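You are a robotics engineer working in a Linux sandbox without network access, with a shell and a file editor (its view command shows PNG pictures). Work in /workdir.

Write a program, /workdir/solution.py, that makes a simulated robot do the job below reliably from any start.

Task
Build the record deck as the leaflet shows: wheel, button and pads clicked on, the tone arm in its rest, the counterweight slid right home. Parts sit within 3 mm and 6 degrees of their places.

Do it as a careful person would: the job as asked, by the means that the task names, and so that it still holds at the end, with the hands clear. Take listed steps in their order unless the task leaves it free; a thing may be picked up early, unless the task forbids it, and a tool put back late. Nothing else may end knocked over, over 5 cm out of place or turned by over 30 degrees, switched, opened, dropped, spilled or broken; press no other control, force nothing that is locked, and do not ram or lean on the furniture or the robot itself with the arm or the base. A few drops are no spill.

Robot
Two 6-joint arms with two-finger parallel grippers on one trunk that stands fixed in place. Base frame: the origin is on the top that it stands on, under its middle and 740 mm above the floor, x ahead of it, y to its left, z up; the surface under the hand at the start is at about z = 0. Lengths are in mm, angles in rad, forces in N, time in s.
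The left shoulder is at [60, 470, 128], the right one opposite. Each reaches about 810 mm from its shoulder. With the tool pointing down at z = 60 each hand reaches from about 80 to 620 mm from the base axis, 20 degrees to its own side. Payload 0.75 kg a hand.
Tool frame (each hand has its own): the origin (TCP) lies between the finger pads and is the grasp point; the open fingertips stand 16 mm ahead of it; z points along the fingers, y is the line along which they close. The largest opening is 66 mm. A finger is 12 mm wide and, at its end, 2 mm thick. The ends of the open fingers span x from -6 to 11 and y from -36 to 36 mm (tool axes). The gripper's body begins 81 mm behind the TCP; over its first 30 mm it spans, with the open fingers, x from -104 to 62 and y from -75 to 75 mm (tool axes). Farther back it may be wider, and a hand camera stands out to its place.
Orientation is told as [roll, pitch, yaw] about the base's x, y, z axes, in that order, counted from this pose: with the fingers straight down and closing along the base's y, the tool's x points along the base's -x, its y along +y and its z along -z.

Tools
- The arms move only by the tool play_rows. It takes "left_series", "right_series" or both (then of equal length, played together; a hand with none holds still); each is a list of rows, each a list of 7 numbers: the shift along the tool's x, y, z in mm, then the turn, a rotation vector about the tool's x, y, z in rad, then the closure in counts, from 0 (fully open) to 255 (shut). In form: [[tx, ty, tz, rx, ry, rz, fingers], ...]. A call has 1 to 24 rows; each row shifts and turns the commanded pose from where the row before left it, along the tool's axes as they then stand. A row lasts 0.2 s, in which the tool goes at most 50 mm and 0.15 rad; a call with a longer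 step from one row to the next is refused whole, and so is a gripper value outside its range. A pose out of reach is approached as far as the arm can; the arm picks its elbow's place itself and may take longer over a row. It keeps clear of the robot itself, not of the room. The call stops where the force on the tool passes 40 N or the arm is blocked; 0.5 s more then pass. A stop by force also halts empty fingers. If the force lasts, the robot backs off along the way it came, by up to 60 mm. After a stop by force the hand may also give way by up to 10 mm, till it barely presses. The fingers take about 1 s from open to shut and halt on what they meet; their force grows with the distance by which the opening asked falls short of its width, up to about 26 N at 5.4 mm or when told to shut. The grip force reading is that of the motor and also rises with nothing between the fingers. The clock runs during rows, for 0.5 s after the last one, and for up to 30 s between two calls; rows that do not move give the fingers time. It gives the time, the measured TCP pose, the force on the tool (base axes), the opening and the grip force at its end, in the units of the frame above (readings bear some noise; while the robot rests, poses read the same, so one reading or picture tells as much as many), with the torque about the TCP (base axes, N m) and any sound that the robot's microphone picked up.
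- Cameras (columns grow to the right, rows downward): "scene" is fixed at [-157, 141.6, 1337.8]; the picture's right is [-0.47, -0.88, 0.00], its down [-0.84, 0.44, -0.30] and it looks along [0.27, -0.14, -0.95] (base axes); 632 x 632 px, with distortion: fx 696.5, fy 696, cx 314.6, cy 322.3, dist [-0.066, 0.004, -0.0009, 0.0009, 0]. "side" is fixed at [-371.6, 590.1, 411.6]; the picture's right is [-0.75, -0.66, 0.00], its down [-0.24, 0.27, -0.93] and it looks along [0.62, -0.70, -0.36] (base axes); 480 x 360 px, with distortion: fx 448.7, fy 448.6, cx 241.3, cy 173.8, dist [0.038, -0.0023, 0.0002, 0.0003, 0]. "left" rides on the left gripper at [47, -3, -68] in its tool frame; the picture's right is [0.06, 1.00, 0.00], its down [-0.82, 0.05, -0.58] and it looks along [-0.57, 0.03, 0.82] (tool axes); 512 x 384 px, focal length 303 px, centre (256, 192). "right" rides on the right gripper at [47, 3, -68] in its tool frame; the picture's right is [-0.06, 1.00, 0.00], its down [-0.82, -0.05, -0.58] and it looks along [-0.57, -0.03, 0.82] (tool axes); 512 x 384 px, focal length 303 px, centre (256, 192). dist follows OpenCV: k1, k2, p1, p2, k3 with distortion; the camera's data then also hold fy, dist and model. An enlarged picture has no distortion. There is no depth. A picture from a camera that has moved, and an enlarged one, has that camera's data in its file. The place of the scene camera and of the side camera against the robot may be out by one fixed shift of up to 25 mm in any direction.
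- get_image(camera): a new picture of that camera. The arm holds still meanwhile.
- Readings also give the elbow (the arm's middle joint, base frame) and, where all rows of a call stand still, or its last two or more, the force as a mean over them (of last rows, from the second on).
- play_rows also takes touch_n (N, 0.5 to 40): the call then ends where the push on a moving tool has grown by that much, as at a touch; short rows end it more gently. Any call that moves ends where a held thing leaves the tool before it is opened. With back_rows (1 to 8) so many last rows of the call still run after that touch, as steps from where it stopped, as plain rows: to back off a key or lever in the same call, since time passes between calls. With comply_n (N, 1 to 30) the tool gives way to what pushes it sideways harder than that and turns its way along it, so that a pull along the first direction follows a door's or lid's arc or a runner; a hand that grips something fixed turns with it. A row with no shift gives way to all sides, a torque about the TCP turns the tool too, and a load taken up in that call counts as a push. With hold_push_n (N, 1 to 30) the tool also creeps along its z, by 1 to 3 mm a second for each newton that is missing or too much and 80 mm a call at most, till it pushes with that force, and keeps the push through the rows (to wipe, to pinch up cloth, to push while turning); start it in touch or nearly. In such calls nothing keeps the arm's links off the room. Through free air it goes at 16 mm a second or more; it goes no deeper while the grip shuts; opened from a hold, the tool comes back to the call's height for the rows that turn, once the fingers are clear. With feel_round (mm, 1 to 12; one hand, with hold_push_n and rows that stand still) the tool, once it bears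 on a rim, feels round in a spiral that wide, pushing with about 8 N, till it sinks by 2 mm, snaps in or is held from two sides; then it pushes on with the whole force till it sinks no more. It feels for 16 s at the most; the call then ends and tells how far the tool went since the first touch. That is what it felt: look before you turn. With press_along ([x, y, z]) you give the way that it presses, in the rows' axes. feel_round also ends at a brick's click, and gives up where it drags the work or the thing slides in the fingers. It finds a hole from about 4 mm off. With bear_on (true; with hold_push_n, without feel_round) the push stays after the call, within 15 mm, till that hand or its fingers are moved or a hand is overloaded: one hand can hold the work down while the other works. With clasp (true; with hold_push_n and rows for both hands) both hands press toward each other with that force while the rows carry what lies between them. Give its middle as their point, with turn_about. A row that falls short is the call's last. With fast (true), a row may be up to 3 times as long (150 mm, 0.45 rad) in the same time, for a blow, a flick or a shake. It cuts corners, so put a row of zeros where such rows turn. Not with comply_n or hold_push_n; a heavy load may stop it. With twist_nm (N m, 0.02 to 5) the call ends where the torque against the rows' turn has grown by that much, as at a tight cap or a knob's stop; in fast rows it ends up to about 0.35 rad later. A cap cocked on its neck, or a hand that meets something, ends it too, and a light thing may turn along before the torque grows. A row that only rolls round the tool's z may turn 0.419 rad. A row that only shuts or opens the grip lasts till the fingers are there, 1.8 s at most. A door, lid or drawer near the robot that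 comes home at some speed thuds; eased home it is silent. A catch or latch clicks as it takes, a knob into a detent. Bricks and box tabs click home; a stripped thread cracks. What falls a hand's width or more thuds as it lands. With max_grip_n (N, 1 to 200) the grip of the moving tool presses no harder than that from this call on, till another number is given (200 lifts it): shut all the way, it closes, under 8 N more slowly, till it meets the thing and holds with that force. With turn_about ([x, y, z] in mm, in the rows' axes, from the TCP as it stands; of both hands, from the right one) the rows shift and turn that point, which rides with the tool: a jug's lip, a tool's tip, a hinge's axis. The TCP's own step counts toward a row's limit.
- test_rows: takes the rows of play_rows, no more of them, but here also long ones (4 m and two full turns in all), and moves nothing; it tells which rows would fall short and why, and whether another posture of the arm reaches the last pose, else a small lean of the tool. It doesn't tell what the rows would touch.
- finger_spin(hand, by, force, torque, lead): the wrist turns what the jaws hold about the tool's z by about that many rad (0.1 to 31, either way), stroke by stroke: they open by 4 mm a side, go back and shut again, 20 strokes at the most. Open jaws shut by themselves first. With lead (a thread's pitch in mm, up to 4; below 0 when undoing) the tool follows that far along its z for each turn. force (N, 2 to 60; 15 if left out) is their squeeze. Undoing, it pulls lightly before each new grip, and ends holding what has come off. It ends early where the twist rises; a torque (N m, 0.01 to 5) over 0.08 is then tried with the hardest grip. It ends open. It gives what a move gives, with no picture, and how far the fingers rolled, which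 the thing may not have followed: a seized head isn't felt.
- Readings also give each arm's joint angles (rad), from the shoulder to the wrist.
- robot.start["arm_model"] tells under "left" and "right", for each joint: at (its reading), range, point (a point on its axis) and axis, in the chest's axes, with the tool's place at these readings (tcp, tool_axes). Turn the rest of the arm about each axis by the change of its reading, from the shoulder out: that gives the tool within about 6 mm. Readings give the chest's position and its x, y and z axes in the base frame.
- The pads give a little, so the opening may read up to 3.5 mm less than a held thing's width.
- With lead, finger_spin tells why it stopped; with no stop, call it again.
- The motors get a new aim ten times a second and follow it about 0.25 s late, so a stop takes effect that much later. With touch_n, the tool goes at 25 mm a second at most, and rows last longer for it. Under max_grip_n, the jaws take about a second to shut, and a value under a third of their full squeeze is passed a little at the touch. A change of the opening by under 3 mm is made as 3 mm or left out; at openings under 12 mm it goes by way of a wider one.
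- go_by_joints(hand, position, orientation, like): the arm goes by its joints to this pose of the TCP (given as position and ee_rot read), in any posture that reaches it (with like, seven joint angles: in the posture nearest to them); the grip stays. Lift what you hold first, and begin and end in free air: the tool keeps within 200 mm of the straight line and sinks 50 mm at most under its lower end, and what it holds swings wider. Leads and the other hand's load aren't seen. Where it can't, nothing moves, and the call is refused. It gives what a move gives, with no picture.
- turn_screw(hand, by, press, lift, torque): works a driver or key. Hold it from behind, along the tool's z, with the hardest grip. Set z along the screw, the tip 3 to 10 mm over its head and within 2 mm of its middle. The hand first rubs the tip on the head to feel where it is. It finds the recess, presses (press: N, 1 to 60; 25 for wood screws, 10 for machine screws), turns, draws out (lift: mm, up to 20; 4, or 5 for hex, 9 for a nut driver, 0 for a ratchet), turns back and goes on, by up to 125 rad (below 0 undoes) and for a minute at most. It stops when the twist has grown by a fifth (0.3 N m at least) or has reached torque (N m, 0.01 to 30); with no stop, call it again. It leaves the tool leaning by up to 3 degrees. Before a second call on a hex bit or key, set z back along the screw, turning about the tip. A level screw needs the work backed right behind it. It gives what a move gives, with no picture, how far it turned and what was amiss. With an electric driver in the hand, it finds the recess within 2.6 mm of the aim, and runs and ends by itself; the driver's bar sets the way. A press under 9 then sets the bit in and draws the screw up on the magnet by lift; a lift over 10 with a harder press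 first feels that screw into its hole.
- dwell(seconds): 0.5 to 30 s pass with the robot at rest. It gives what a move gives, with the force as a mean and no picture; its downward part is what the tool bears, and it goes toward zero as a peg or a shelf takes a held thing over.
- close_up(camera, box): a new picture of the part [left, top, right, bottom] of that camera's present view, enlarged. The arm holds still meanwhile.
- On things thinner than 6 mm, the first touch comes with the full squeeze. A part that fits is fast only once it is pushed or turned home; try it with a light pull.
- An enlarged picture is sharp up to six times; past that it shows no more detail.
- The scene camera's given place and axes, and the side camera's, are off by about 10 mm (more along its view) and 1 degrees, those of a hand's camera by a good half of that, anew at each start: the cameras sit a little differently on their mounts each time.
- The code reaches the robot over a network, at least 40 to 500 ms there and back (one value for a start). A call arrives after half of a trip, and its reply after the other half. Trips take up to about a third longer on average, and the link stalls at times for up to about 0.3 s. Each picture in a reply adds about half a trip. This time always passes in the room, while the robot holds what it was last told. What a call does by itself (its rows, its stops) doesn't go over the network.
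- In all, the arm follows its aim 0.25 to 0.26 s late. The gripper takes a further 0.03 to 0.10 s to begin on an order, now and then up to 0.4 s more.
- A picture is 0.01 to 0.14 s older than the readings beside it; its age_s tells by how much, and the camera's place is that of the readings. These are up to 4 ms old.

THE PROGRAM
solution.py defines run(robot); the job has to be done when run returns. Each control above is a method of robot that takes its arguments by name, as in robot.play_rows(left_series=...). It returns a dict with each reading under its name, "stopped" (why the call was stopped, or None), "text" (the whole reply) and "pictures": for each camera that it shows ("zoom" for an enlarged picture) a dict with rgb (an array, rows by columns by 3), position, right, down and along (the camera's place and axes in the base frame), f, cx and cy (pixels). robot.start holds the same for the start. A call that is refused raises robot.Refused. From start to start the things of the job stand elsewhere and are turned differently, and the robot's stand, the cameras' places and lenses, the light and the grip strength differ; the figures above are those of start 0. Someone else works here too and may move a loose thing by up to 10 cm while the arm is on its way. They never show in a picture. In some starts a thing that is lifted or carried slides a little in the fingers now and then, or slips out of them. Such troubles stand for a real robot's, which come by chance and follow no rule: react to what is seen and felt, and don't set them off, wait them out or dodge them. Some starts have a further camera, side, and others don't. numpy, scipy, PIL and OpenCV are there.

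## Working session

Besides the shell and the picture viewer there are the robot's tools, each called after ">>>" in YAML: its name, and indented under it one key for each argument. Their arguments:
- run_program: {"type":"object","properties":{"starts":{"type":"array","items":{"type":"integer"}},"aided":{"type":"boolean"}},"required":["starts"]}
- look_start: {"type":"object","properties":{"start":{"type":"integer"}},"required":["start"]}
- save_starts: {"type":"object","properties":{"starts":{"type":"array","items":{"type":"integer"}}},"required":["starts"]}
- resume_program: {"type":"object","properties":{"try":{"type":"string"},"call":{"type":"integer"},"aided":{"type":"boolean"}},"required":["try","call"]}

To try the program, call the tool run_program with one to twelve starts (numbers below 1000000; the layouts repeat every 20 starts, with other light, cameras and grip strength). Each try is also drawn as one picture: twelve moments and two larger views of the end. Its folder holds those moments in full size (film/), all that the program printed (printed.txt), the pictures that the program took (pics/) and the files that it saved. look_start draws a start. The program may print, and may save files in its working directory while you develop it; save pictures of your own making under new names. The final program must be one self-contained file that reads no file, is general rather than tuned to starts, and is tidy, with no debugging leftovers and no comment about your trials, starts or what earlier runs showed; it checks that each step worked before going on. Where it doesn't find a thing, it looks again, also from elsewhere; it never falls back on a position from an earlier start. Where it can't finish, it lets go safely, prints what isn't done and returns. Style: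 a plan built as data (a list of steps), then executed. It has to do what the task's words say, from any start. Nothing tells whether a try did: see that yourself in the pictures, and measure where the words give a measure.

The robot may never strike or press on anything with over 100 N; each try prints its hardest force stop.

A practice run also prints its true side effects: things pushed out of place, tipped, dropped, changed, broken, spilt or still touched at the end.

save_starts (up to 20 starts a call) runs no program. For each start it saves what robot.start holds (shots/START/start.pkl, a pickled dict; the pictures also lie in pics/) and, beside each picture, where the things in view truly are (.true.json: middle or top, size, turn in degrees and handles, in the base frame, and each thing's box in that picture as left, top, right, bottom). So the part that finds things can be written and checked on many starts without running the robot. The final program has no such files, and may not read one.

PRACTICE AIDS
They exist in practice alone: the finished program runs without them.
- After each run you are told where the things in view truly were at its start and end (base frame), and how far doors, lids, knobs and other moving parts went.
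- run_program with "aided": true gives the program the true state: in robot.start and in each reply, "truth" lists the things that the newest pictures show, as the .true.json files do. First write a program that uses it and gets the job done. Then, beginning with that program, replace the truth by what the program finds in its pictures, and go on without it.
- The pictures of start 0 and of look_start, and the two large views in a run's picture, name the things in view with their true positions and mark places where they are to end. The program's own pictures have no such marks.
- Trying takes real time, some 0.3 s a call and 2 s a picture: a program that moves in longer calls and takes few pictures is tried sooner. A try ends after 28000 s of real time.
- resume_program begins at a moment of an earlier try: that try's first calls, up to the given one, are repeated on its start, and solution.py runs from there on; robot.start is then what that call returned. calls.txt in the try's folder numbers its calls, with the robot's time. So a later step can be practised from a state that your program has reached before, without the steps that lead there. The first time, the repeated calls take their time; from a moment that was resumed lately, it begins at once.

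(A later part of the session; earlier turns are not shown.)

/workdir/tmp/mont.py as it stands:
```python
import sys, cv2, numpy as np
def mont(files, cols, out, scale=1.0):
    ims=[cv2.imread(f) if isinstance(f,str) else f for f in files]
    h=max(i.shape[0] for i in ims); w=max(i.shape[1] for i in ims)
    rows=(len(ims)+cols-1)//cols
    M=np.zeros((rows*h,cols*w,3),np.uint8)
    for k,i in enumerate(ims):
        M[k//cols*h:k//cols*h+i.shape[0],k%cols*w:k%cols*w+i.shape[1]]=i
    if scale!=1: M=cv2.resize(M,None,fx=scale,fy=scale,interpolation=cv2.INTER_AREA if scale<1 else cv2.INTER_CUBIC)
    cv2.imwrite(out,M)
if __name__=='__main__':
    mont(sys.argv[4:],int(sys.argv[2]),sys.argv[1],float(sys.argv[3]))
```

```bash
cd /workdir; cat runs/046_start204/printed.txt | head -20; ls runs/046_start204/pics | sed -n 1,400p | grep png | awk -F_ '$1>=100 && $1<=260' | tr '\n' ' '; cat src/75_plan.py
```

```text
bearing: it isn't on its seat
bearing: it isn't on its seat
wheel: it isn't where it was
The deck is built.
104_zoom.png 110_zoom.png 118_zoom.png 124_zoom.png 130_zoom.png 134_right.png 135_zoom.png 138_zoom.png 145_zoom.png 159_zoom.png 165_zoom.png 172_zoom.png 173_zoom.png 174_zoom.png 175_zoom.png 177_zoom.png 178_zoom.png 179_zoom.png 180_zoom.png 184_zoom.png 187_zoom.png 193_zoom.png 194_zoom.png 195_zoom.png 196_zoom.png 198_zoom.png 199_zoom.png 200_zoom.png 201_zoom.png 205_zoom.png 210_zoom.png 213_left.png 214_zoom.png 218_zoom.png 223_zoom.png 239_zoom.png 258_zoom.png # ---------------------------------------------------------------- the leaflet's steps

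# A part goes onto another, to a seat in that one's frame, by sliding a depth along the seat's z axis.
# The parts that a step may upset are looked after whenever it meets a setback.
Step = collections.namedtuple("Step", "part onto seat depth clicks upsets", defaults=[False, ()])

PLAN = [
    Step("bearing", "plinth", pose((*BEARING_AT, -21.4)), 21.4),
    Step("spindle", "bearing", pose((0, 0, 0.5)), 30.5),
    Step("wheel", "plinth", pose((*WHEEL_AT, 3.2)), 10.8, clicks=True),
    Step("button", "plinth", pose((*BUTTON_AT, 3.2)), 10.8, clicks=True),
    Step("platter", "spindle", pose((0, 0, 39)), 34),
    Step("pad 1", "platter", THIRDS[0] @ pose((56, 0, 13.8)), 7.2, clicks=True),
    Step("pad 2", "platter", THIRDS[2] @ pose((56, 0, 13.8)), 7.2, clicks=True),
    Step("pad 3", "platter", THIRDS[1] @ pose((56, 0, 13.8)), 7.2, clicks=True),
    Step("rest", "plinth", pose((*REST_AT, -21.4)), 21.4),
    Step("pillar", "plinth", pose((*PILLAR_AT, -21.4)), 21.4),
    Step("tone arm", "pillar", pose((0, 0, 60)), 12),
    Step("weight", "tone arm", pose((11, 0, 8), swing(Z, X)), 23, upsets=("rest", "tone arm")),
]


def kind_of(name):
    return KINDS[name.rstrip(" 123")]
```

```bash
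cd /workdir; sed -n 90,240p runs/046_start204/calls.txt | cut -c1-170
```

```text
90 144.4 s close_up
91 147.2 s play_rows
92 148.0 s play_rows
93 149.8 s play_rows
94 151.4 s play_rows
95 151.4 s close_up
96 153.7 s play_rows
97 155.6 s go_by_joints
98 157.0 s play_rows
99 159.2 s play_rows
100 160.5 s play_rows
101 162.7 s play_rows
102 162.7 s close_up
103 166.5 s play_rows
104 167.9 s play_rows
105 170.2 s go_by_joints
106 171.4 s play_rows
107 171.5 s close_up
108 174.3 s play_rows
109 175.1 s play_rows
110 176.8 s play_rows
111 178.4 s play_rows
112 178.5 s close_up
113 181.6 s play_rows
114 184.0 s go_by_joints
115 185.6 s play_rows
116 185.7 s get_image
117 185.8 s close_up
118 187.2 s go_by_joints
119 187.2 s close_up
120 190.1 s play_rows
121 192.1 s play_rows
122 194.7 s play_rows
123 197.3 s play_rows
124 200.1 s play_rows
125 200.1 s close_up
126 203.0 s play_rows
127 205.0 s play_rows
128 206.9 s play_rows
129 208.9 s play_rows
130 210.9 s play_rows
131 212.9 s play_rows
132 214.9 s play_rows
133 216.9 s play_rows
134 218.9 s play_rows
135 220.2 s play_rows
136 222.1 s play_rows
137 222.2 s close_up
138 223.4 s play_rows
139 225.0 s play_rows
140 226.9 s go_by_joints
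141 229.5 s go_by_joints
142 230.7 s play_rows
143 230.8 s close_up
144 231.9 s go_by_joints
145 232.8 s go_by_joints
146 233.9 s play_rows
147 234.8 s play_rows
148 236.6 s go_by_joints
149 236.6 s close_up
150 236.7 s close_up
151 236.9 s close_up
152 237.0 s close_up
153 238.8 s go_by_joints
154 238.9 s close_up
155 239.0 s close_up
156 239.1 s close_up
157 239.2 s close_up
158 243.6 s play_rows
159 244.7 s go_by_joints
160 244.8 s close_up
161 246.0 s play_rows
162 247.0 s go_by_joints
163 247.1 s close_up
164 248.2 s go_by_joints
165 249.1 s go_by_joints
166 250.2 s play_rows
167 251.2 s play_rows
168 252.9 s go_by_joints
169 253.0 s close_up
170 253.1 s close_up
171 253.2 s close_up
172 253.3 s close_up
173 255.2 s go_by_joints
174 255.3 s close_up
175 255.4 s close_up
176 255.5 s close_up
177 255.6 s close_up
178 262.8 s play_rows
179 264.4 s go_by_joints
180 264.5 s close_up
181 267.2 s play_rows
182 268.0 s play_rows
183 269.8 s play_rows
184 271.4 s play_rows
185 271.4 s close_up
186 273.6 s play_rows
187 275.3 s go_by_joints
188 275.3 s get_image
189 275.4 s close_up
190 277.3 s go_by_joints
191 278.6 s play_rows
192 278.7 s close_up
193 281.3 s play_rows
194 283.3 s play_rows
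195 285.3 s play_rows
196 287.9 s play_rows
197 288.0 s close_up
198 291.0 s play_rows
199 293.0 s play_rows
200 295.0 s play_rows
201 296.9 s play_rows
202 298.9 s play_rows
203 300.9 s play_rows
204 302.9 s play_rows
205 304.9 s play_rows
206 306.9 s play_rows
207 308.9 s play_rows
208 310.9 s play_rows
209 312.2 s play_rows
210 314.4 s play_rows
211 314.4 s close_up
212 316.2 s play_rows
213 318.1 s go_by_joints
214 320.1 s play_rows
215 322.1 s play_rows
216 324.0 s play_rows
217 326.0 s play_rows
218 328.0 s play_rows
219 330.0 s play_rows
220 332.0 s play_rows
221 334.0 s play_rows
222 336.0 s play_rows
223 338.0 s play_rows
224 340.0 s play_rows
225 341.9 s play_rows
226 343.9 s play_rows
227 346.1 s play_rows
228 346.2 s close_up
229 362.4 s play_rows
230 365.0 s go_by_joints
231 367.6 s go_by_joints
232 369.2 s play_rows
233 369.2 s close_up
234 371.9 s play_rows
235 373.6 s play_rows
236 375.7 s go_by_joints
237 377.2 s play_rows
238 377.3 s close_up
239 380.1 s play_rows
240 381.4 s play_rows
```

```bash
cd /workdir; P=runs/046_start204/pics; python3 tmp/mont.py tmp/m204.png 5 0.6 $P/110_zoom.png $P/118_zoom.png $P/124_zoom.png $P/130_zoom.png $P/134_right.png $P/135_zoom.png $P/138_zoom.png $P/145_zoom.png $P/159_zoom.png $P/165_zoom.png $P/184_zoom.png $P/187_zoom.png $P/205_zoom.png $P/210_zoom.png $P/213_left.png $P/214_zoom.png $P/218_zoom.png $P/223_zoom.png $P/239_zoom.png $P/258_zoom.png
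```

```text
(no output)
```

View /workdir/tmp/m204.png

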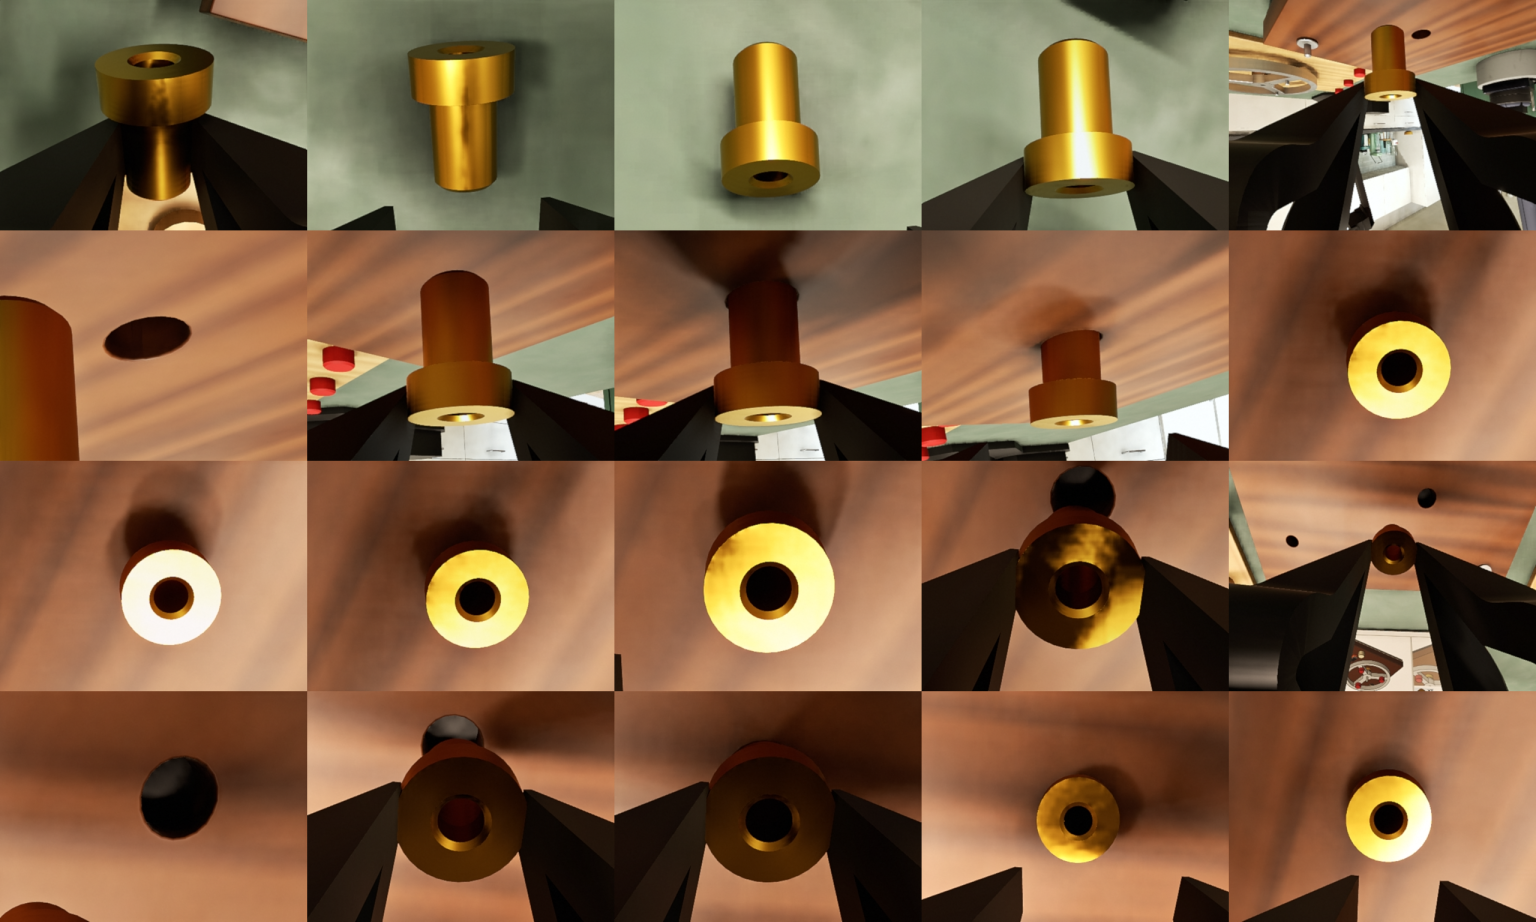

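```bash
cd /workdir; cat runs/046_start200/printed.txt; cat runs/046_start200/calls.txt | wc -l; ls runs/046_start200/pics | grep png | tr '\n' ' '; ls runs | tail -20
```

```text
wheel: it can't be brought there as it is held
pad 2: it doesn't slip onto its seat
pad 2: it doesn't slip onto its seat
pad 3: the fingers didn't close on it
The deck is built.
997
000_left.png 000_right.png 000_scene.png 000_side.png 003_zoom.png 006_left.png 008_left.png 011_left.png 013_left.png 015_left.png 018_left.png 022_right.png 024_right.png 027_right.png 029_right.png 032_right.png 034_right.png 041_zoom.png 042_zoom.png 043_zoom.png 044_zoom.png 046_zoom.png 047_zoom.png 048_zoom.png 050_zoom.png 052_zoom.png 053_zoom.png 054_zoom.png 055_zoom.png 058_zoom.png 059_zoom.png 060_zoom.png 061_zoom.png 065_zoom.png 066_zoom.png 067_zoom.png 068_zoom.png 070_zoom.png 071_zoom.png 072_zoom.png 073_zoom.png 076_zoom.png 077_zoom.png 078_zoom.png 079_zoom.png 086_zoom.png 087_zoom.png 088_zoom.png 089_zoom.png 093_zoom.png 094_zoom.png 095_zoom.png 096_zoom.png 098_zoom.png 099_zoom.png 1002_zoom.png 1003_right.png 100_zoom.png 1015_zoom.png 1016_right.png 101_zoom.png 1020_zoom.png 1024_zoom.png 1028_zoom.png 1031_zoom.png 1032_left.png 1036_zoom.png 1037_right.png 1041_zoom.png 1042_left.png 1046_zoom.png 1049_zoom.png 1052_zoom.png 1053_right.png 107_zoom.png 108_zoom.png 109_zoom.png 110_zoom.png 113_zoom.png 114_zoom.png 115_zoom.png 116_zoom.png 118_zoom.png 119_zoom.png 120_zoom.png 121_zoom.png 125_zoom.png 126_zoom.png 127_zoom.png 128_zoom.png 134_zoom.png 135_zoom.png 136_zoom.png 137_zoom.png 143_zoom.png 149_zoom.png 152_right.png 153_zoom.png 156_zoom.png 162_zoom.png 174_zoom.png 198_zoom.png 204_zoom.png 209_zoom.png 213_right.png 214_zoom.png 219_zoom.png 223_zoom.png 232_zoom.png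 236_zoom.png 242_zoom.png 247_zoom.png 251_right.png 252_zoom.png 256_zoom.png 262_zoom.png 270_zoom.png 275_zoom.png 280_zoom.png 283_right.png 284_zoom.png 288_zoom.png 294_zoom.png 303_zoom.png 309_zoom.png 314_zoom.png 318_left.png 319_zoom.png 321_zoom.png 325_zoom.png 335_zoom.png 339_zoom.png 344_zoom.png 348_left.png 349_zoom.png 352_zoom.png 361_zoom.png 362_left.png 367_zoom.png 368_left.png 400_zoom.png 401_left.png 405_zoom.png 410_zoom.png 413_left.png 414_zoom.png 417_zoom.png 427_zoom.png 428_left.png 430_zoom.png 431_left.png 433_zoom.png 436_left.png 437_zoom.png 440_zoom.png 444_zoom.png 445_left.png 448_zoom.png 449_left.png 451_zoom.png 454_left.png 455_zoom.png 458_zoom.png 468_zoom.png 469_left.png 471_zoom.png 475_left.png 476_zoom.png 479_zoom.png 487_zoom.png 488_left.png 490_zoom.png 491_left.png 493_zoom.png 496_left.png 497_zoom.png 500_zoom.png 505_zoom.png 506_left.png 508_zoom.png 509_left.png 511_zoom.png 514_left.png 515_zoom.png 518_zoom.png 524_zoom.png 525_left.png 527_zoom.png 528_left.png 531_zoom.png 534_left.png 535_zoom.png 538_zoom.png 546_zoom.png 547_left.png 549_zoom.png 550_left.png 552_zoom.png 553_left.png 555_zoom.png 558_left.png 559_zoom.png 563_zoom.png 567_zoom.png 568_left.png 570_zoom.png 571_left.png 573_zoom.png 578_zoom.png 580_left.png 581_zoom.png 584_zoom.png 588_zoom.png 589_left.png 591_zoom.png 592_left.png 595_zoom.png 598_left.png 599_zoom.png 602_zoom.png 607_zoom.png 608_left.png 610_zoom.png 611_left.png 613_zoom.png 614_left.png 616_zoom.png 619_left.png 620_zoom.png 623_zoom.png 633_zoom.png 634_left.png 636_zoom.png 637_left.png 639_zoom.png 640_left.png 642_zoom.png 645_left.png 646_zoom.png 649_zoom.png 654_zoom.png 655_left.png 657_zoom.png 658_left.png 660_zoom.png 664_left.png 665_zoom.png 668_zoom.png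 674_zoom.png 675_left.png 677_zoom.png 680_left.png 681_zoom.png 684_zoom.png 691_zoom.png 692_left.png 694_zoom.png 695_left.png 697_zoom.png 698_left.png 701_zoom.png 704_left.png 705_zoom.png 708_zoom.png 715_zoom.png 716_left.png 718_zoom.png 721_left.png 722_zoom.png 725_zoom.png 730_zoom.png 731_left.png 733_zoom.png 738_zoom.png 745_zoom.png 748_zoom.png 753_zoom.png 756_left.png 757_zoom.png 759_zoom.png 767_zoom.png 768_left.png 774_zoom.png 775_left.png 802_zoom.png 803_right.png 808_zoom.png 819_zoom.png 820_zoom.png 821_zoom.png 822_zoom.png 824_zoom.png 825_zoom.png 826_zoom.png 827_zoom.png 831_zoom.png 836_zoom.png 840_left.png 841_zoom.png 844_zoom.png 848_zoom.png 849_left.png 851_zoom.png 852_left.png 856_zoom.png 857_left.png 885_zoom.png 886_left.png 890_zoom.png 895_zoom.png 899_right.png 900_zoom.png 902_zoom.png 915_zoom.png 921_zoom.png 924_zoom.png 929_zoom.png 933_right.png 934_zoom.png 936_zoom.png 940_zoom.png 947_zoom.png 953_zoom.png 958_zoom.png 961_right.png 962_zoom.png 965_zoom.png 969_zoom.png 974_zoom.png 978_zoom.png 983_zoom.png 986_right.png 987_zoom.png 989_zoom.png 993_zoom.png 045_start144
045_start148
045_start156
045_start157
045_start159
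045_start176
046_start200
046_start201
046_start202
046_start203
046_start204
046_start205
046_start206
047_start203
048_start203
049_start203
050_start203
051_start203
052_start203
053_start203
```

```bash
cd /workdir; cat src/60_hand.py
```

```text
# ---------------------------------------------------------------- one arm with its gripper and camera

# What an arm's readings don't tell: six joint offsets, a step of the camera's mount, a step of the arm's base.
FLAW_SPREAD = np.r_[np.array([0.5, 0.4, 0.4, 2, 2, 2]) * DEG, 6, 6, 6, np.full(3, 0.6 * DEG),
                    5, 4, 1.5, np.array([0.3, 0.4, 0.1]) * DEG]
FULL_OPENING = 66.0
SHAKE = 1.3
LEVELS = (100, 130, 170, 220, 290, 70, 0)
DRAWN_IN = np.array([-22, 100, 0, 102]) * DEG


class Setback(Exception):
    """Something went otherwise than planned."""


def closure_for(opening):
    return int(np.clip(round(255 * (1 - opening / FULL_OPENING)), 0, 255))


class Hand:
    """Poses are true ones, in the base frame, unless they are called told (as the motors read them)."""

    def __init__(self, robot, name):
        self.robot, self.name = robot, name
        self.flaws = np.zeros(len(FLAW_SPREAD))
        self.note(robot.start)
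        self.told_mount = inv(self.told) @ View(robot.start["pictures"][name]).told
        self.aim, self.closure, self.trim = self.told, 0, np.zeros(6)
        self.load, self.load_pose, self.heard_click = None, None, False

    def note(self, reply):
        self.told = told_pose(reply, self.name)
        self.q = joints_at(self.name, self.told, told_joints(reply, self.name))
        self.opening = reply[self.name + "_gripper_width"]

    def tool_at(self, q, flaws=None):
        flaws = self.flaws if flaws is None else flaws
        return nudged(chain(self.name, q + flaws[:6])[2], flaws[12:], SHOULDER[self.name])

    def mount(self, flaws=None):
        return self.told_mount @ nudged(np.eye(4), (self.flaws if flaws is None else flaws)[6:12])

    @property
    def tool(self):
        return self.tool_at(self.q)

    @property
    def held(self):
        """The pose of the load."""
        return self.tool @ self.load_pose

    def postures(self, T):
        """The joint readings at which the tool truly is at T."""
        base = nudged(np.eye(4), self.flaws[12:], SHOULDER[self.name])
        return [q - self.flaws[:6] for q in postures(self.name, inv(base) @ T)]

    def joints_for(self, T, near):
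        """The posture for T that lies nearest to another, as far as the joints go."""
        q = min(self.postures(T) or [near], key=lambda q: norm(q - near))
        return np.clip(q, JOINT_RANGE[:, 0] + 2.5 * DEG, JOINT_RANGE[:, 1] - 2.5 * DEG)

    def posture(self, T, near=None):
        """A sound posture for T (if given, close to another), or None."""
        sound = [q for q in self.postures(T) if joint_room(q) > 4 * DEG and abs(q[4]) > 10 * DEG and q[2] > 24 * DEG
                 and (near is None or (abs(q - near).max() < 50 * DEG and q[4] * near[4] > 0))]
        return min(sound, key=lambda q: abs(q[3]) + 0.4 * abs(q[5]), default=None)

    def body(self, opening=None):
        """Points on the gripper and on what it holds, in the tool's frame."""
        points = gripper_points(round(self.opening if opening is None else opening))
        return points if self.load is None else np.vstack([points, apply(self.load_pose, self.load.shape.corners)])

    def as_things(self, q):
        """The gripper and the arm's links in a posture, with room round them."""
        places = chain(self.name, q)[0][[1, 2, 4, 5]]
        links = [block((-55, -55, -30), (55, 55, norm(end - start)), place=pose(start, swing(Z, end - start)))
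                 for start, end in zip(places, places[1:])]
        gripper = Shape(*fingers(0).solids, *[block(low - 20, high + 20) for low, high in PALM_BOXES])
        return [Thing("gripper", gripper, self.tool_at(q)), Thing("arm", Shape(*links), np.eye(4))]

    def raised(self, q, level):
        """A posture like q in which the hand is above a level, drawn in if the arm would be too short."""
        T = self.tool_at(q)
        rise = level - apply(T, self.body())[:, 2].min()
        inward = unit((SHOULDER[self.name] - chain(self.name, q)[0][4]) * (1, 1, 0))
        for draw in (0, 0.2, -0.2, 0.4, 0.7, -0.5, 1.0):
            higher = q if rise < 1 else self.posture(shifted(T, rise * (Z + draw * inward)), q)
            if higher is not None:
                return higher
        return None

    def is_clear(self, start, end, relief, margin, gap):
        """Whether the joints' straight way between two postures keeps clear of things."""
        body = self.body()
        return all(relief.gap(np.vstack([apply(self.tool_at(q), body), link_points(self.name, q)]), margin) > gap
                   for q in np.linspace(start, end, 2 + int(abs(end - start).max() / (2 * DEG))))

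    def exits(self, q, relief, gap):
        """The postures to which the hand can rise from q, by their levels."""
        raised = {level: self.raised(q, level) for level in LEVELS}
        return {level: up for level, up in raised.items() if up is not None and self.is_clear(q, up, relief, 2, gap)}

    def route(self, goal, relief):
        """Postures that lead over everything from above the hand to above a goal."""
        ups, overs = self.exits(self.q, relief, -4), self.exits(goal, relief, 0)
        is_near = norm(self.tool_at(goal)[:2, 3] - self.tool[:2, 3]) < 100
        for margin in (18, 7, 2):
            is_free = functools.partial(self.is_clear, relief=relief, margin=margin, gap=22)
            for level in sorted(LEVELS) if is_near else LEVELS:
                if level in ups and level in overs and is_free(ups[level], overs[level]):
                    return [ups[level], overs[level]]
            way = self.detour(ups.values(), overs.values(), goal, is_free)
            if way:
                return way
        raise Setback(f"the {self.name} arm has no clear way")

    def detour(self, ups, overs, goal, is_free):
        """A way from one of some postures to one of some others by the fewest stops with the arm drawn in, or None."""
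        stops = set(itertools.product((self.q[0], self.q[0] / 2, goal[0] / 2, goal[0]), (self.q[5], 0, goal[5])))
        ways = [[up] for up in ups]
        for way in ways:
            over = next((q for q in overs if len(way) > 1 and is_free(way[-1], q)), None)
            if over is not None:
                return way + [over]
            for waist, spin in sorted(stops, key=lambda stop: norm(stop - (self.q + goal)[[0, 5]] / 2)):
                if is_free(way[-1], np.r_[waist, DRAWN_IN, spin]):
                    stops.remove((waist, spin))
                    ways.append(way + [np.r_[waist, DRAWN_IN, spin]])
        return None

    def transit(self, goal, relief):
        """Goes to a posture: straight up, over everything by the joints, and straight down."""
        up, *onward = self.route(goal, relief)
        if up is not self.q:
            self.move((self.tool_at(up), 120))
        for q in onward:
            self.travel(q)
        if onward[-1] is not goal:
            self.move((self.tool_at(goal), 100))

    def is_roundabout(self, q):
        """Whether the joints' straight way to a posture bulges so much that the robot would pick a way of its own."""
        path = np.array([chain(self.name, at)[2][:3, 3] for at in np.linspace(self.q, q, 25)])
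        line = np.linspace(path[0], path[-1], 25)
        bulge = np.linalg.norm(path[:, None] - line, axis=2).min(axis=1).max()
        return bulge > 160 or path[:, 2].min() < line[:, 2].min() - 35

    def travel(self, q):
        """Goes straight by the joints to these readings, by halves where the way is roundabout or refused."""
        if not self.is_roundabout(q):
            middle, half = slack_band(self.name, q)
            ahead = q + middle + half * np.clip((q - self.q) / FRICTION, -1, 1)
            aim = chain(self.name, ahead)[2]
            try:
                return self.arrive(self.robot.go_by_joints(
                    hand=self.name, position=aim[:3, 3].tolist(),
                    orientation=Rotation.from_matrix(aim[:3, :3] @ TOOL_DOWN).as_euler("xyz").tolist(),
                    like=np.insert(ahead * joint_signs(self.name), 2, 0).tolist()), aim)
            except self.robot.Refused as why:
                if abs(q - self.q).max() < 20 * DEG:
                    raise Setback(f"the {self.name} arm won't go there ({why})")
        self.travel((self.q + q) / 2)
        self.travel(q)

    def anchor(self):
        """Tells the arm to stay where it is, whatever it was aiming at."""
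        self.travel(self.q)

    def play(self, aims, **options):
        """Plays rows through some aims for the joints."""
        rows, ends = [], [self.aim]
        for aim in aims:
            way = difference(chain(self.name, aim)[2], ends[-1])
            start, count = ends[-1], 1 + int(max(norm(way[:3]) / 48, norm(way[3:]) / 0.14))
            for k in range(count):
                step = inv(ends[-1]) @ nudged(start, way * (k + 1) / count)
                shift, spin = step[:3, 3].round(1), turn_of(step).round(4)
                rows.append([*shift.tolist(), *spin.tolist(), self.closure])
                ends.append(ends[-1] @ pose(shift, turn(spin)))
        for first in range(0, len(rows), 24):
            reply = self.robot.play_rows(**{self.name + "_series": rows[first:first + 24]}, **options)
            self.arrive(reply, ends[min(first + 24, len(rows))])

    def arrive(self, reply, aim):
        self.note(reply)
        self.aim = self.told if reply["stopped"] else aim
        self.heard_click |= bool(re.search("heard.*(snap|click)", reply["text"]))
        if reply["stopped"] or "out of reach" in reply["text"]:
            raise Setback(reply["stopped"] or f"the {self.name} arm fell short")

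    def move(self, *legs, loose=(), **options):
        """Goes straight from pose to pose; each leg is (pose, speed in mm a second).

        Each joint is led by what its friction will hold back, but the loose ones are shaken
        instead, so that they give way to the least push.
        """
        start, path = self.tool, [self.q]
        for end, speed in legs:
            way = difference(end, start)
            count = 1 + int(max(norm(way[:3]) / (0.2 * speed), norm(way[3:]) / 0.12))
            for k in range(count):
                path.append(self.joints_for(nudged(start, way * (k + 1) / count), path[-1]))
            start = end
        aims = []
        for k in [*range(1, len(path)), len(path) - 1]:
            middle, half = slack_band(self.name, path[k])
            ways = np.clip((path[min(k + 1, len(path) - 1)] - path[max(k - 2, 0)]) / (0.25 * FRICTION), -1, 1)
            ways[list(loose)] = SHAKE * (-1) ** len(aims)
            aims.append(path[k] + middle + self.trim + half * ways)
        self.play(aims + [path[-1] + middle + self.trim], **options)

    def levers(self, point):
        """How a point that rides with the tool moves, and how the tool turns, with each joint."""
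        J = jacobian(self.name, self.q)
        return np.vstack([J[:3] + np.cross(J[3:].T, point - self.tool[:3, 3]).T, J[3:]])

    def light_joints(self, axis):
        return steering(jacobian(self.name, self.q), axis)[0]

    def ease(self, change, loose, rows=6, bend=0.0):
        """Changes the posture by a little while the loose joints are shaken free of their friction."""
        middle, half = slack_band(self.name, self.q)
        change = change * min(1.0, 3 * DEG / (abs(change).max() + 1e-9))
        ways, rest = np.sign(change), self.q + middle + self.trim + bend
        aims = []
        for k in range(rows):
            ways[loose] = SHAKE * (-1) ** k
            aims.append(rest + change * min(1, (k + 1) / (rows - 3)) + half * ways)
        self.play(aims + [rest + change])

    def bend_for(self, force, point):
        """How far the joints' aims have to lead for the tool to put a force on a point."""
        return 1e-3 * (force @ self.levers(point)[:3]) / STIFFNESS

    def stiffen(self, force):
        """Takes up the joints' slack, so that the fingertips stand still against a push."""
        middle, half = slack_band(self.name, self.q)
        self.play([self.q + middle + np.clip(self.bend_for(force, self.tool[:3, 3]), -0.8 * half, 0.8 * half)])

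    def correction(self, rider, goal, with_turn, driving=True):
        """The change of a few joints that takes a frame riding with the tool to a goal: two light ones steer it,
        one may drive it along the goal's z axis, and the last may turn it about that axis."""
        light, now = self.light_joints(goal[:3, 2]), self.tool @ rider
        to_goal = np.kron(np.eye(2), goal[:3, :3].T)
        levers, way = to_goal @ self.levers(now[:3, 3]), to_goal @ difference(goal, now)
        drive = min((j for j in range(5) if j not in light),
                    key=lambda j: norm(np.linalg.solve(levers[:3, [*light, j]] + 1e-6 * np.eye(3), Z)))
        joints, rows = light + [drive] * driving + [5] * with_turn, [0, 1] + [2] * driving + [5] * with_turn
        change = np.zeros(6)
        change[joints] = np.linalg.solve(levers[np.ix_(rows, joints)], way[rows])
        return change, light + [5] * with_turn

    def miss(self, rider, goal):
        """Where a frame riding with the tool stands against a goal, in the goal's axes."""
        return difference(inv(goal) @ self.tool @ rider, np.eye(4))

    def settle(self, rider, goal, with_turn=False):
        """Lines a riding frame up with a goal's z axis, and learns by how much the light joints fall short."""
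        goal = goal @ pose(self.miss(rider, goal)[2] * Z)
        for _ in range(6):
            change, light = self.correction(rider, goal, with_turn, driving=norm(self.miss(rider, goal)[2]) > 2)
            wanted = self.q + change
            self.ease(change, light)
            self.trim[light] = np.clip(self.trim + 0.6 * (wanted - self.q), -DEG, DEG)[light]
            miss = self.miss(rider, goal)
            if norm(miss[:2]) < 0.4 and not (with_turn and abs(miss[5]) > 0.3 * DEG):
                return

    def drive(self, rider, goal, most, with_turn=False):
        """Drives a riding frame down a goal's z axis in short strokes, pressing harder while it lags.

        Ends at the goal, at a click, or where the most force gets it no farther; gives the way that is left.
        """
        force, stroke = 0.0, 3.0
        left = self.miss(rider, goal)[2]
        while left > 0.3 and not self.heard_click:
            stroke = min(stroke, left + 1)
            try:
                self.ease(*self.correction(rider, goal @ pose((left - stroke) * Z), with_turn),
                          bend=self.bend_for(-force * goal[:3, 2], (self.tool @ rider)[:3, 3]))
            except Setback as why:
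                if "force" not in str(why):
                    raise
                break
            gained, left = left - self.miss(rider, goal)[2], self.miss(rider, goal)[2]
            if gained < 0.5 and force >= most:
                break
            lag = 1 - gained / stroke
            force = float(np.clip(force + (5 * lag if lag > 0.3 or lag < 0 else 0), 0, most))
            stroke = 3.0 if lag > 0.3 or force else 6.0
        return left

    def set_opening(self, opening, **options):
        self.closure = closure_for(opening)
        self.play([self.q + slack_band(self.name, self.q)[0] + self.trim], **options)

    def viewpoint(self, point, yaw, lean, distance):
        """The tool's pose at which the camera looks at a point; yaw counts from the arm's own direction."""
        x, y, _ = point - SHOULDER[self.name]
        R = turn(Z * (math.atan2(y, x) + yaw)) @ turn(-Y * lean) @ TOOL_DOWN
        return pose(point - R @ apply(self.mount(), distance * Z), R)

    def view_of(self, picture):
        view = View(picture)
        view.q = joints_at(self.name, view.told @ inv(self.told_mount), self.q)
        return self.orient(view)

    def orient(self, view):
        """Sets a view's camera, and marks the fingers in it, by the flaws as they are now known."""
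        view.tool = self.tool_at(view.q)
        view.camera = view.tool @ self.mount()
        view.covered[:] = 0
        view.cover(fingers(self.opening), view.tool)
        return view

    def outlook(self):
        """A view in the tool's frame that marks what the fingers and the load hide from the camera."""
        view = View(self.robot.start["pictures"][self.name], self.mount())
        view.cover(fingers(self.opening), np.eye(4))
        if self.load:
            view.cover(self.load.shape, self.load_pose)
        return view

    def look(self, points=None):
        """The camera's whole picture, or an enlarged one of the part that holds some points."""
        if points is None:
            return self.view_of(self.robot.get_image(camera=self.name)["pictures"][self.name])
        whole = self.outlook()
        box = whole.box_round(whole.pixels(apply(inv(self.tool), points)))
        return self.view_of(self.robot.close_up(camera=self.name, box=box)["pictures"]["zoom"])

    def mosaic(self):
        """A top view, pieced together from enlarged quarters of the camera's picture."""
        size = self.outlook().size
        boxes = [np.round(np.r_[corner * size, (corner + 0.55) * size]).astype(int).tolist()
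                 for corner in np.array([(0, 0), (0.45, 0), (0, 0.45), (0.45, 0.45)])]
        tiles = [self.view_of(self.robot.close_up(camera=self.name, box=box)["pictures"]["zoom"]) for box in boxes]
        eye = tiles[0].eye
        rim = np.vstack([tile.on_level(tile.size * [(0, 0), (0, 1), (1, 0), (1, 1)], 0) for tile in tiles])[:, :2]
        low, high = np.maximum(rim.min(axis=0), eye[:2] - eye[2]), np.minimum(rim.max(axis=0), eye[:2] + eye[2])
        return top_view(tiles, low, high, 500 / eye[2])
```

```bash
cd /workdir; P=runs/046_start200/pics; python3 tmp/mont.py tmp/m200.png 6 0.5 $P/410_zoom.png $P/413_left.png $P/414_zoom.png $P/417_zoom.png $P/427_zoom.png $P/430_zoom.png $P/437_zoom.png $P/444_zoom.png $P/445_left.png $P/455_zoom.png $P/468_zoom.png $P/487_zoom.png $P/505_zoom.png $P/524_zoom.png $P/546_zoom.png $P/567_zoom.png $P/588_zoom.png $P/607_zoom.png $P/633_zoom.png $P/654_zoom.png $P/691_zoom.png $P/753_zoom.png $P/757_zoom.png $P/767_zoom.png
```

```text
(no output)
```

View /workdir/tmp/m200.png

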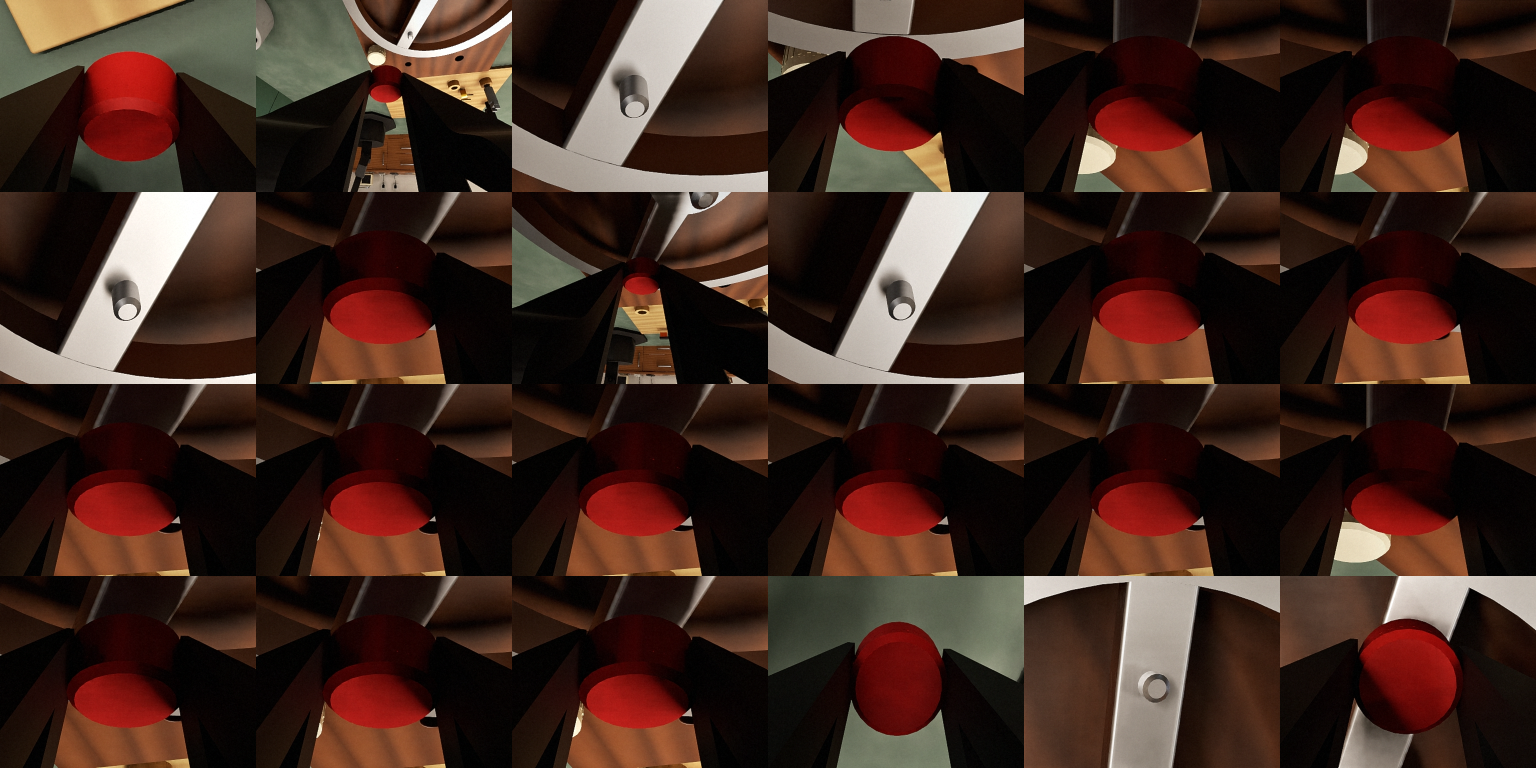

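```bash
cd /workdir; ls -d runs/*start131; f=$(ls -d runs/*start131 | tail -1); grep -n "pad" $f/log.txt | head -20; cat dev/trace.py | head -120
```

```text
runs/042_start131
4:place_parts 10 views; missing [] 9s spindle(277.5 -240.6 45.2) pad 1(173.3 155.7 18.4) pad 2(161.2 309.5 13.2) pad 3(170.9 254.1 16.1) leads
72:== pad 1 fit_part clock 487.9 cpu 140
75:PRINT pad 1: it isn't where it was
77: place_parts 2 views; missing [] 1s pad 1(173.7 155.8 16.3) leads
105:== pad 2 fit_part clock 612.6 cpu 158
169:PRINT pad 2: it doesn't slip onto its seat
232:PRINT pad 2: it doesn't slip onto its seat
265:== pad 3 fit_part clock 1127.4 cpu 248
364:== pad 1 review clock 1496.6 cpu 298
389:== pad 2 review clock 1602.6 cpu 308
399:== pad 3 review clock 1626.3 cpu 312
# dev only: logging, snapshots, checkpoints
import pickle, time, os, sys, traceback, json
np.set_printoptions(precision=1,suppress=True,linewidth=200)
U6=np.array([1,1,1,DEG,DEG,DEG])
_LOG=open('log.txt','w',buffering=1); _D=[0]; _R=[None]; _FITS=[]; _N=[0]
CFG=json.load(open('/workdir/dev/cfg.json'))
def say(*a): _LOG.write(' '*_D[0]+' '.join(str(x) for x in a)+'\n')
def fmt(v): return '('+' '.join('%.1f'%x for x in v)+')'
class Spy:
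    def __init__(s,robot): s.r=robot; s.start=robot.start; s.Refused=robot.Refused; s.n=0; s.log=[]; s.truth={}; s.clock=0; _R[0]=s
    def __getattr__(s,name):
        f=getattr(s.r,name)
        def call(**kw):
            r=f(**kw); s.n+=1; s.clock=r.get('clock',s.clock)
            s.log.append((name,kw,{k:v for k,v in r.items() if k not in('pictures',)}))
            extra=' '.join(l for l in r['text'].split('\n') if not l.startswith(('left_','right_','chest','clock','left joints','right joints','truth','stops so far'))).strip()
            if extra and name not in('get_image','close_up'): say('#',s.n,name,'|',extra[:300])
            return r
        return call
_fit=fit
def fit(shape,T,views,*a,**k):
    r=_fit(shape,T,views,*a,**k); _FITS.append((shape,T,views,r)); return r
def snap(v,items,tag,hidden=None):
    im=np.clip(255*(v.rgb[:,:,::-1]/255)**.75,0,255).astype(np.uint8).copy()
    for shape,T in items:
        for p in seen_edges(shape,T,v,.5)[2]: x,y=np.round(p).astype(int); im[y,x]=(255,0,255)
    _N[0]+=1; n='v%03d_%s'%(_N[0],tag.replace(' ','')); cv2.putText(im,n,(4,14),0,.5,(0,255,255),1); cv2.imwrite(n+'.jpg',im)
    if CFG.get('pkl'): pickle.dump((tag,v.rgb.astype(np.uint8),v.f,v.centre,v.camera,v.covered,[T for _,T in items],getattr(v,'tool',None)),open(n+'.pkl','wb'))
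def traced(cls,name,post=None,shot=False):
    f=getattr(cls,name)
    def g(self,*a,**k):
        n0=len(_FITS); r=None; err=''
        _D[0]+=1
        try: r=f(self,*a,**k); return r
        except Setback as e: err='!! '+str(e)[:80]; raise
        finally:
            _D[0]-=1; extra=''
            if shot and len(_FITS)>n0:
                k_=[i for i,x in enumerate(_FITS[n0:]) if x[3] is r]; sh,T0,vs,(T,s,ev,_)=_FITS[n0+k_[0]] if k_ else max(_FITS[n0:],key=lambda x:x[3][2]); extra='s%.2f%s d%s'%(s,' h%d'%k_[0] if k_ else '',fmt(difference(T,_FITS[n0][1])/U6))
                tag=getattr(getattr(self,'part',None) or a[0],'name','')
                for v in vs: snap(v,[(sh,T)],tag+'_'+name)
                extra+=' v%d'%_N[0]; del _FITS[n0:]
            try: p=post(self,r,*a,**k) if post else ''
            except Exception as e: p='(post %s)'%e
            say(name,'#%d'%_R[0].n,extra,p,err)
    setattr(cls,name,g)
def _end(h,goal): return fmt(apply(inv(goal),h.held[:3,3]))+' rot'+fmt(turn_of(inv(goal)@h.held)/DEG)
def _F(h): return 'F'+fmt([r for _,_,r in _R[0].log if h.name+'_ft_force' in r][-1][h.name+'_ft_force'])
traced(Shop,'confirm',shot=True); traced(Shop,'refit',lambda s,r,t,*a:'rot'+fmt(turn_of(t.T)/DEG),shot=True)
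traced(Fitter,'inspect',lambda s,r,h,**k:'open %.1f'%h.opening,shot=True)
traced(Fitter,'standing_out',lambda s,r,h:str(r if r is None else round(r,1)),shot=True)
traced(Fitter,'take',lambda s,r,c:'%s cost %.1f lean %.0f w%.0f op%.0f short%d tool%s'%(c.hand.name,c.cost,angle_between(c.grasp.tool[:3,2],-Z)/DEG,c.grasp.width,c.take.opening,c.leave.short,fmt(c.grasp.tool[:3,3])))
traced(Fitter,'set_down'); traced(Fitter,'press'); traced(Fitter,'press_braced'); traced(Fitter,'approach',lambda s,r,t,*a:'%s cost %.1f q%s'%(t.hand.name,t.cost,fmt(t.take.q/DEG))); traced(Fitter,'squeeze'); traced(Shop,'face')
traced(Fitter,'slip_on',lambda s,r,h,g:'%s %s %s'%(r,_path(h,h.load_pose,s.mouth@g),_F(h)))
_E=[]; _ease=Hand.ease
def _ease2(s,change,loose,rows=6,bend=0.):
    try: _ease(s,change,loose,rows,bend)
    finally: _E.append((s.tool,float(norm(np.linalg.pinv(s.levers(s.tool[:3,3])[:3].T)@(bend*STIFFNESS)))*1e3))
Hand.ease=_ease2
def _path(s,rider,goal):
    o=' '.join(fmt(apply(inv(goal),(T@rider)[:3,3]))+('%.0f'%F if F else '') for T,F in _E); del _E[:]; return o
traced(Hand,'settle',lambda s,r,rider,g,*a:_path(s,rider,g))
traced(Hand,'drive',lambda s,r,rider,g,*a:_path(s,rider,g)+' '+_F(s))
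_wo=Calibration.work_out
def _wo2(s): r=_wo(s); say('cal',s.solve(),[h.name for h in r]); del _FITS[:]; return r
Calibration.work_out=_wo2
_let=Fitter.let_go
def _let_go(s,h,o):
    if h.load: say('let go at',_end(h,s.seat),_F(h))
    _let(s,h,o)
_drive=Hand.drive
def _drive2(s,*a):
    r=_drive(s,*a)
    if CFG.get('drivepic'): snap(s.look(),[],'driven')
    return r
Hand.drive=_drive2
Fitter.let_go=_let_go
def checkpoint(shop,tag):
    st=dict(things={k:t.T for k,t in shop.bench.items()},seated=shop.bench.seated,hands=[{k:getattr(h,k) for k in('flaws','told_mount','aim','closure','trim')} for h in shop.hands],call=_R[0].n+CFG.get('base',0))
    pickle.dump(st,open('ck_%s.pkl'%tag.replace(' ',''),'wb')); say('== CHECKPOINT',tag,'call',st['call'],'clock',_R[0].clock)
def _pp(parts,known,views):
    t0=time.process_time(); r,leads=_pp0(parts,known,views); del _FITS[:]
    say('place_parts',len(views),'views; missing',[p.name for p in r],'%.0fs'%(time.process_time()-t0),' '.join(p.name+fmt(p.corners.mean(0)) for p in parts if p not in r and len(parts)<5),'leads',*map(fmt,leads)); return r,leads
_pp0=place_parts; place_parts=_pp
def pack(v): return dict(rgb=cv2.imencode('.png',np.clip(v.rgb,0,255).astype(np.uint8))[1],covered=np.packbits(v.covered),f=v.f,centre=v.centre,camera=v.camera)
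def _dump(S,name,before):
    shop=S.shop; pickle.dump(dict(before=before,after={k:t.T for k,t in shop.bench.items()},seated=list(shop.bench.seated),views=[pack(v) for v in S.views],flaws=[h.flaws for h in shop.hands],mounts=[h.told_mount for h in shop.hands],start={k:v for k,v in shop.robot.start.items() if k!='pictures'}),open(name,'wb'))
def _dumping(name,file):
    f=getattr(Survey,name)
    def g(S,*a):
        before={k:t.T for k,t in S.bench.items()}; n=_R[0].n
        try: return f(S,*a)
        finally: _dump(S,file.replace('#',str(n)),before)
    setattr(Survey,name,g)
_dumping('take_stock','survey.pkl'); _dumping('locate','locate#.pkl')
_run=run
def experiment(robot): _run(robot)
_print=print
def print(*a): say('PRINT',*a); _print(*a)
_att=Fitter.attempt
def _att2(s,work,attempts=7): say('==',s.step.part,work.__name__,'clock',_R[0].clock,'cpu %.0f'%time.process_time()); return _att(s,work,CFG.get('attempts',attempts))
Fitter.attempt=_att2
traced(Fitter,'square_platter'); traced(Fitter,'square_rest'); traced(Fitter,'pinch'); traced(Fitter,'back_off'); traced(Survey,'locate',lambda s,r,p:fmt(p.corners.mean(0))); traced(Fitter,'put_aside')
def run(robot):
    robot=Spy(robot); t0=time.time()
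    try: experiment(robot)
    except Exception: say(traceback.format_exc()); print('FAILED',traceback.format_exc()[-300:])
    pickle.dump(robot.log,open('calls.pkl','wb')); import resource; say('calls',robot.n,'real',time.time()-t0,'cpu',time.process_time(),'MB',resource.getrusage(resource.RUSAGE_SELF).ru_maxrss//1024)
if CFG.get('restyaw'):
    _ins=Fitter.insert
    def _ins2(s,h):
        st=s.step
        if st.part=='rest': s.step=st._replace(seat=st.seat@pose(rotation=turn(Z*CFG['restyaw']*DEG)))
        try: _ins(s,h)
        finally: s.step=st
    Fitter.insert=_ins2
```

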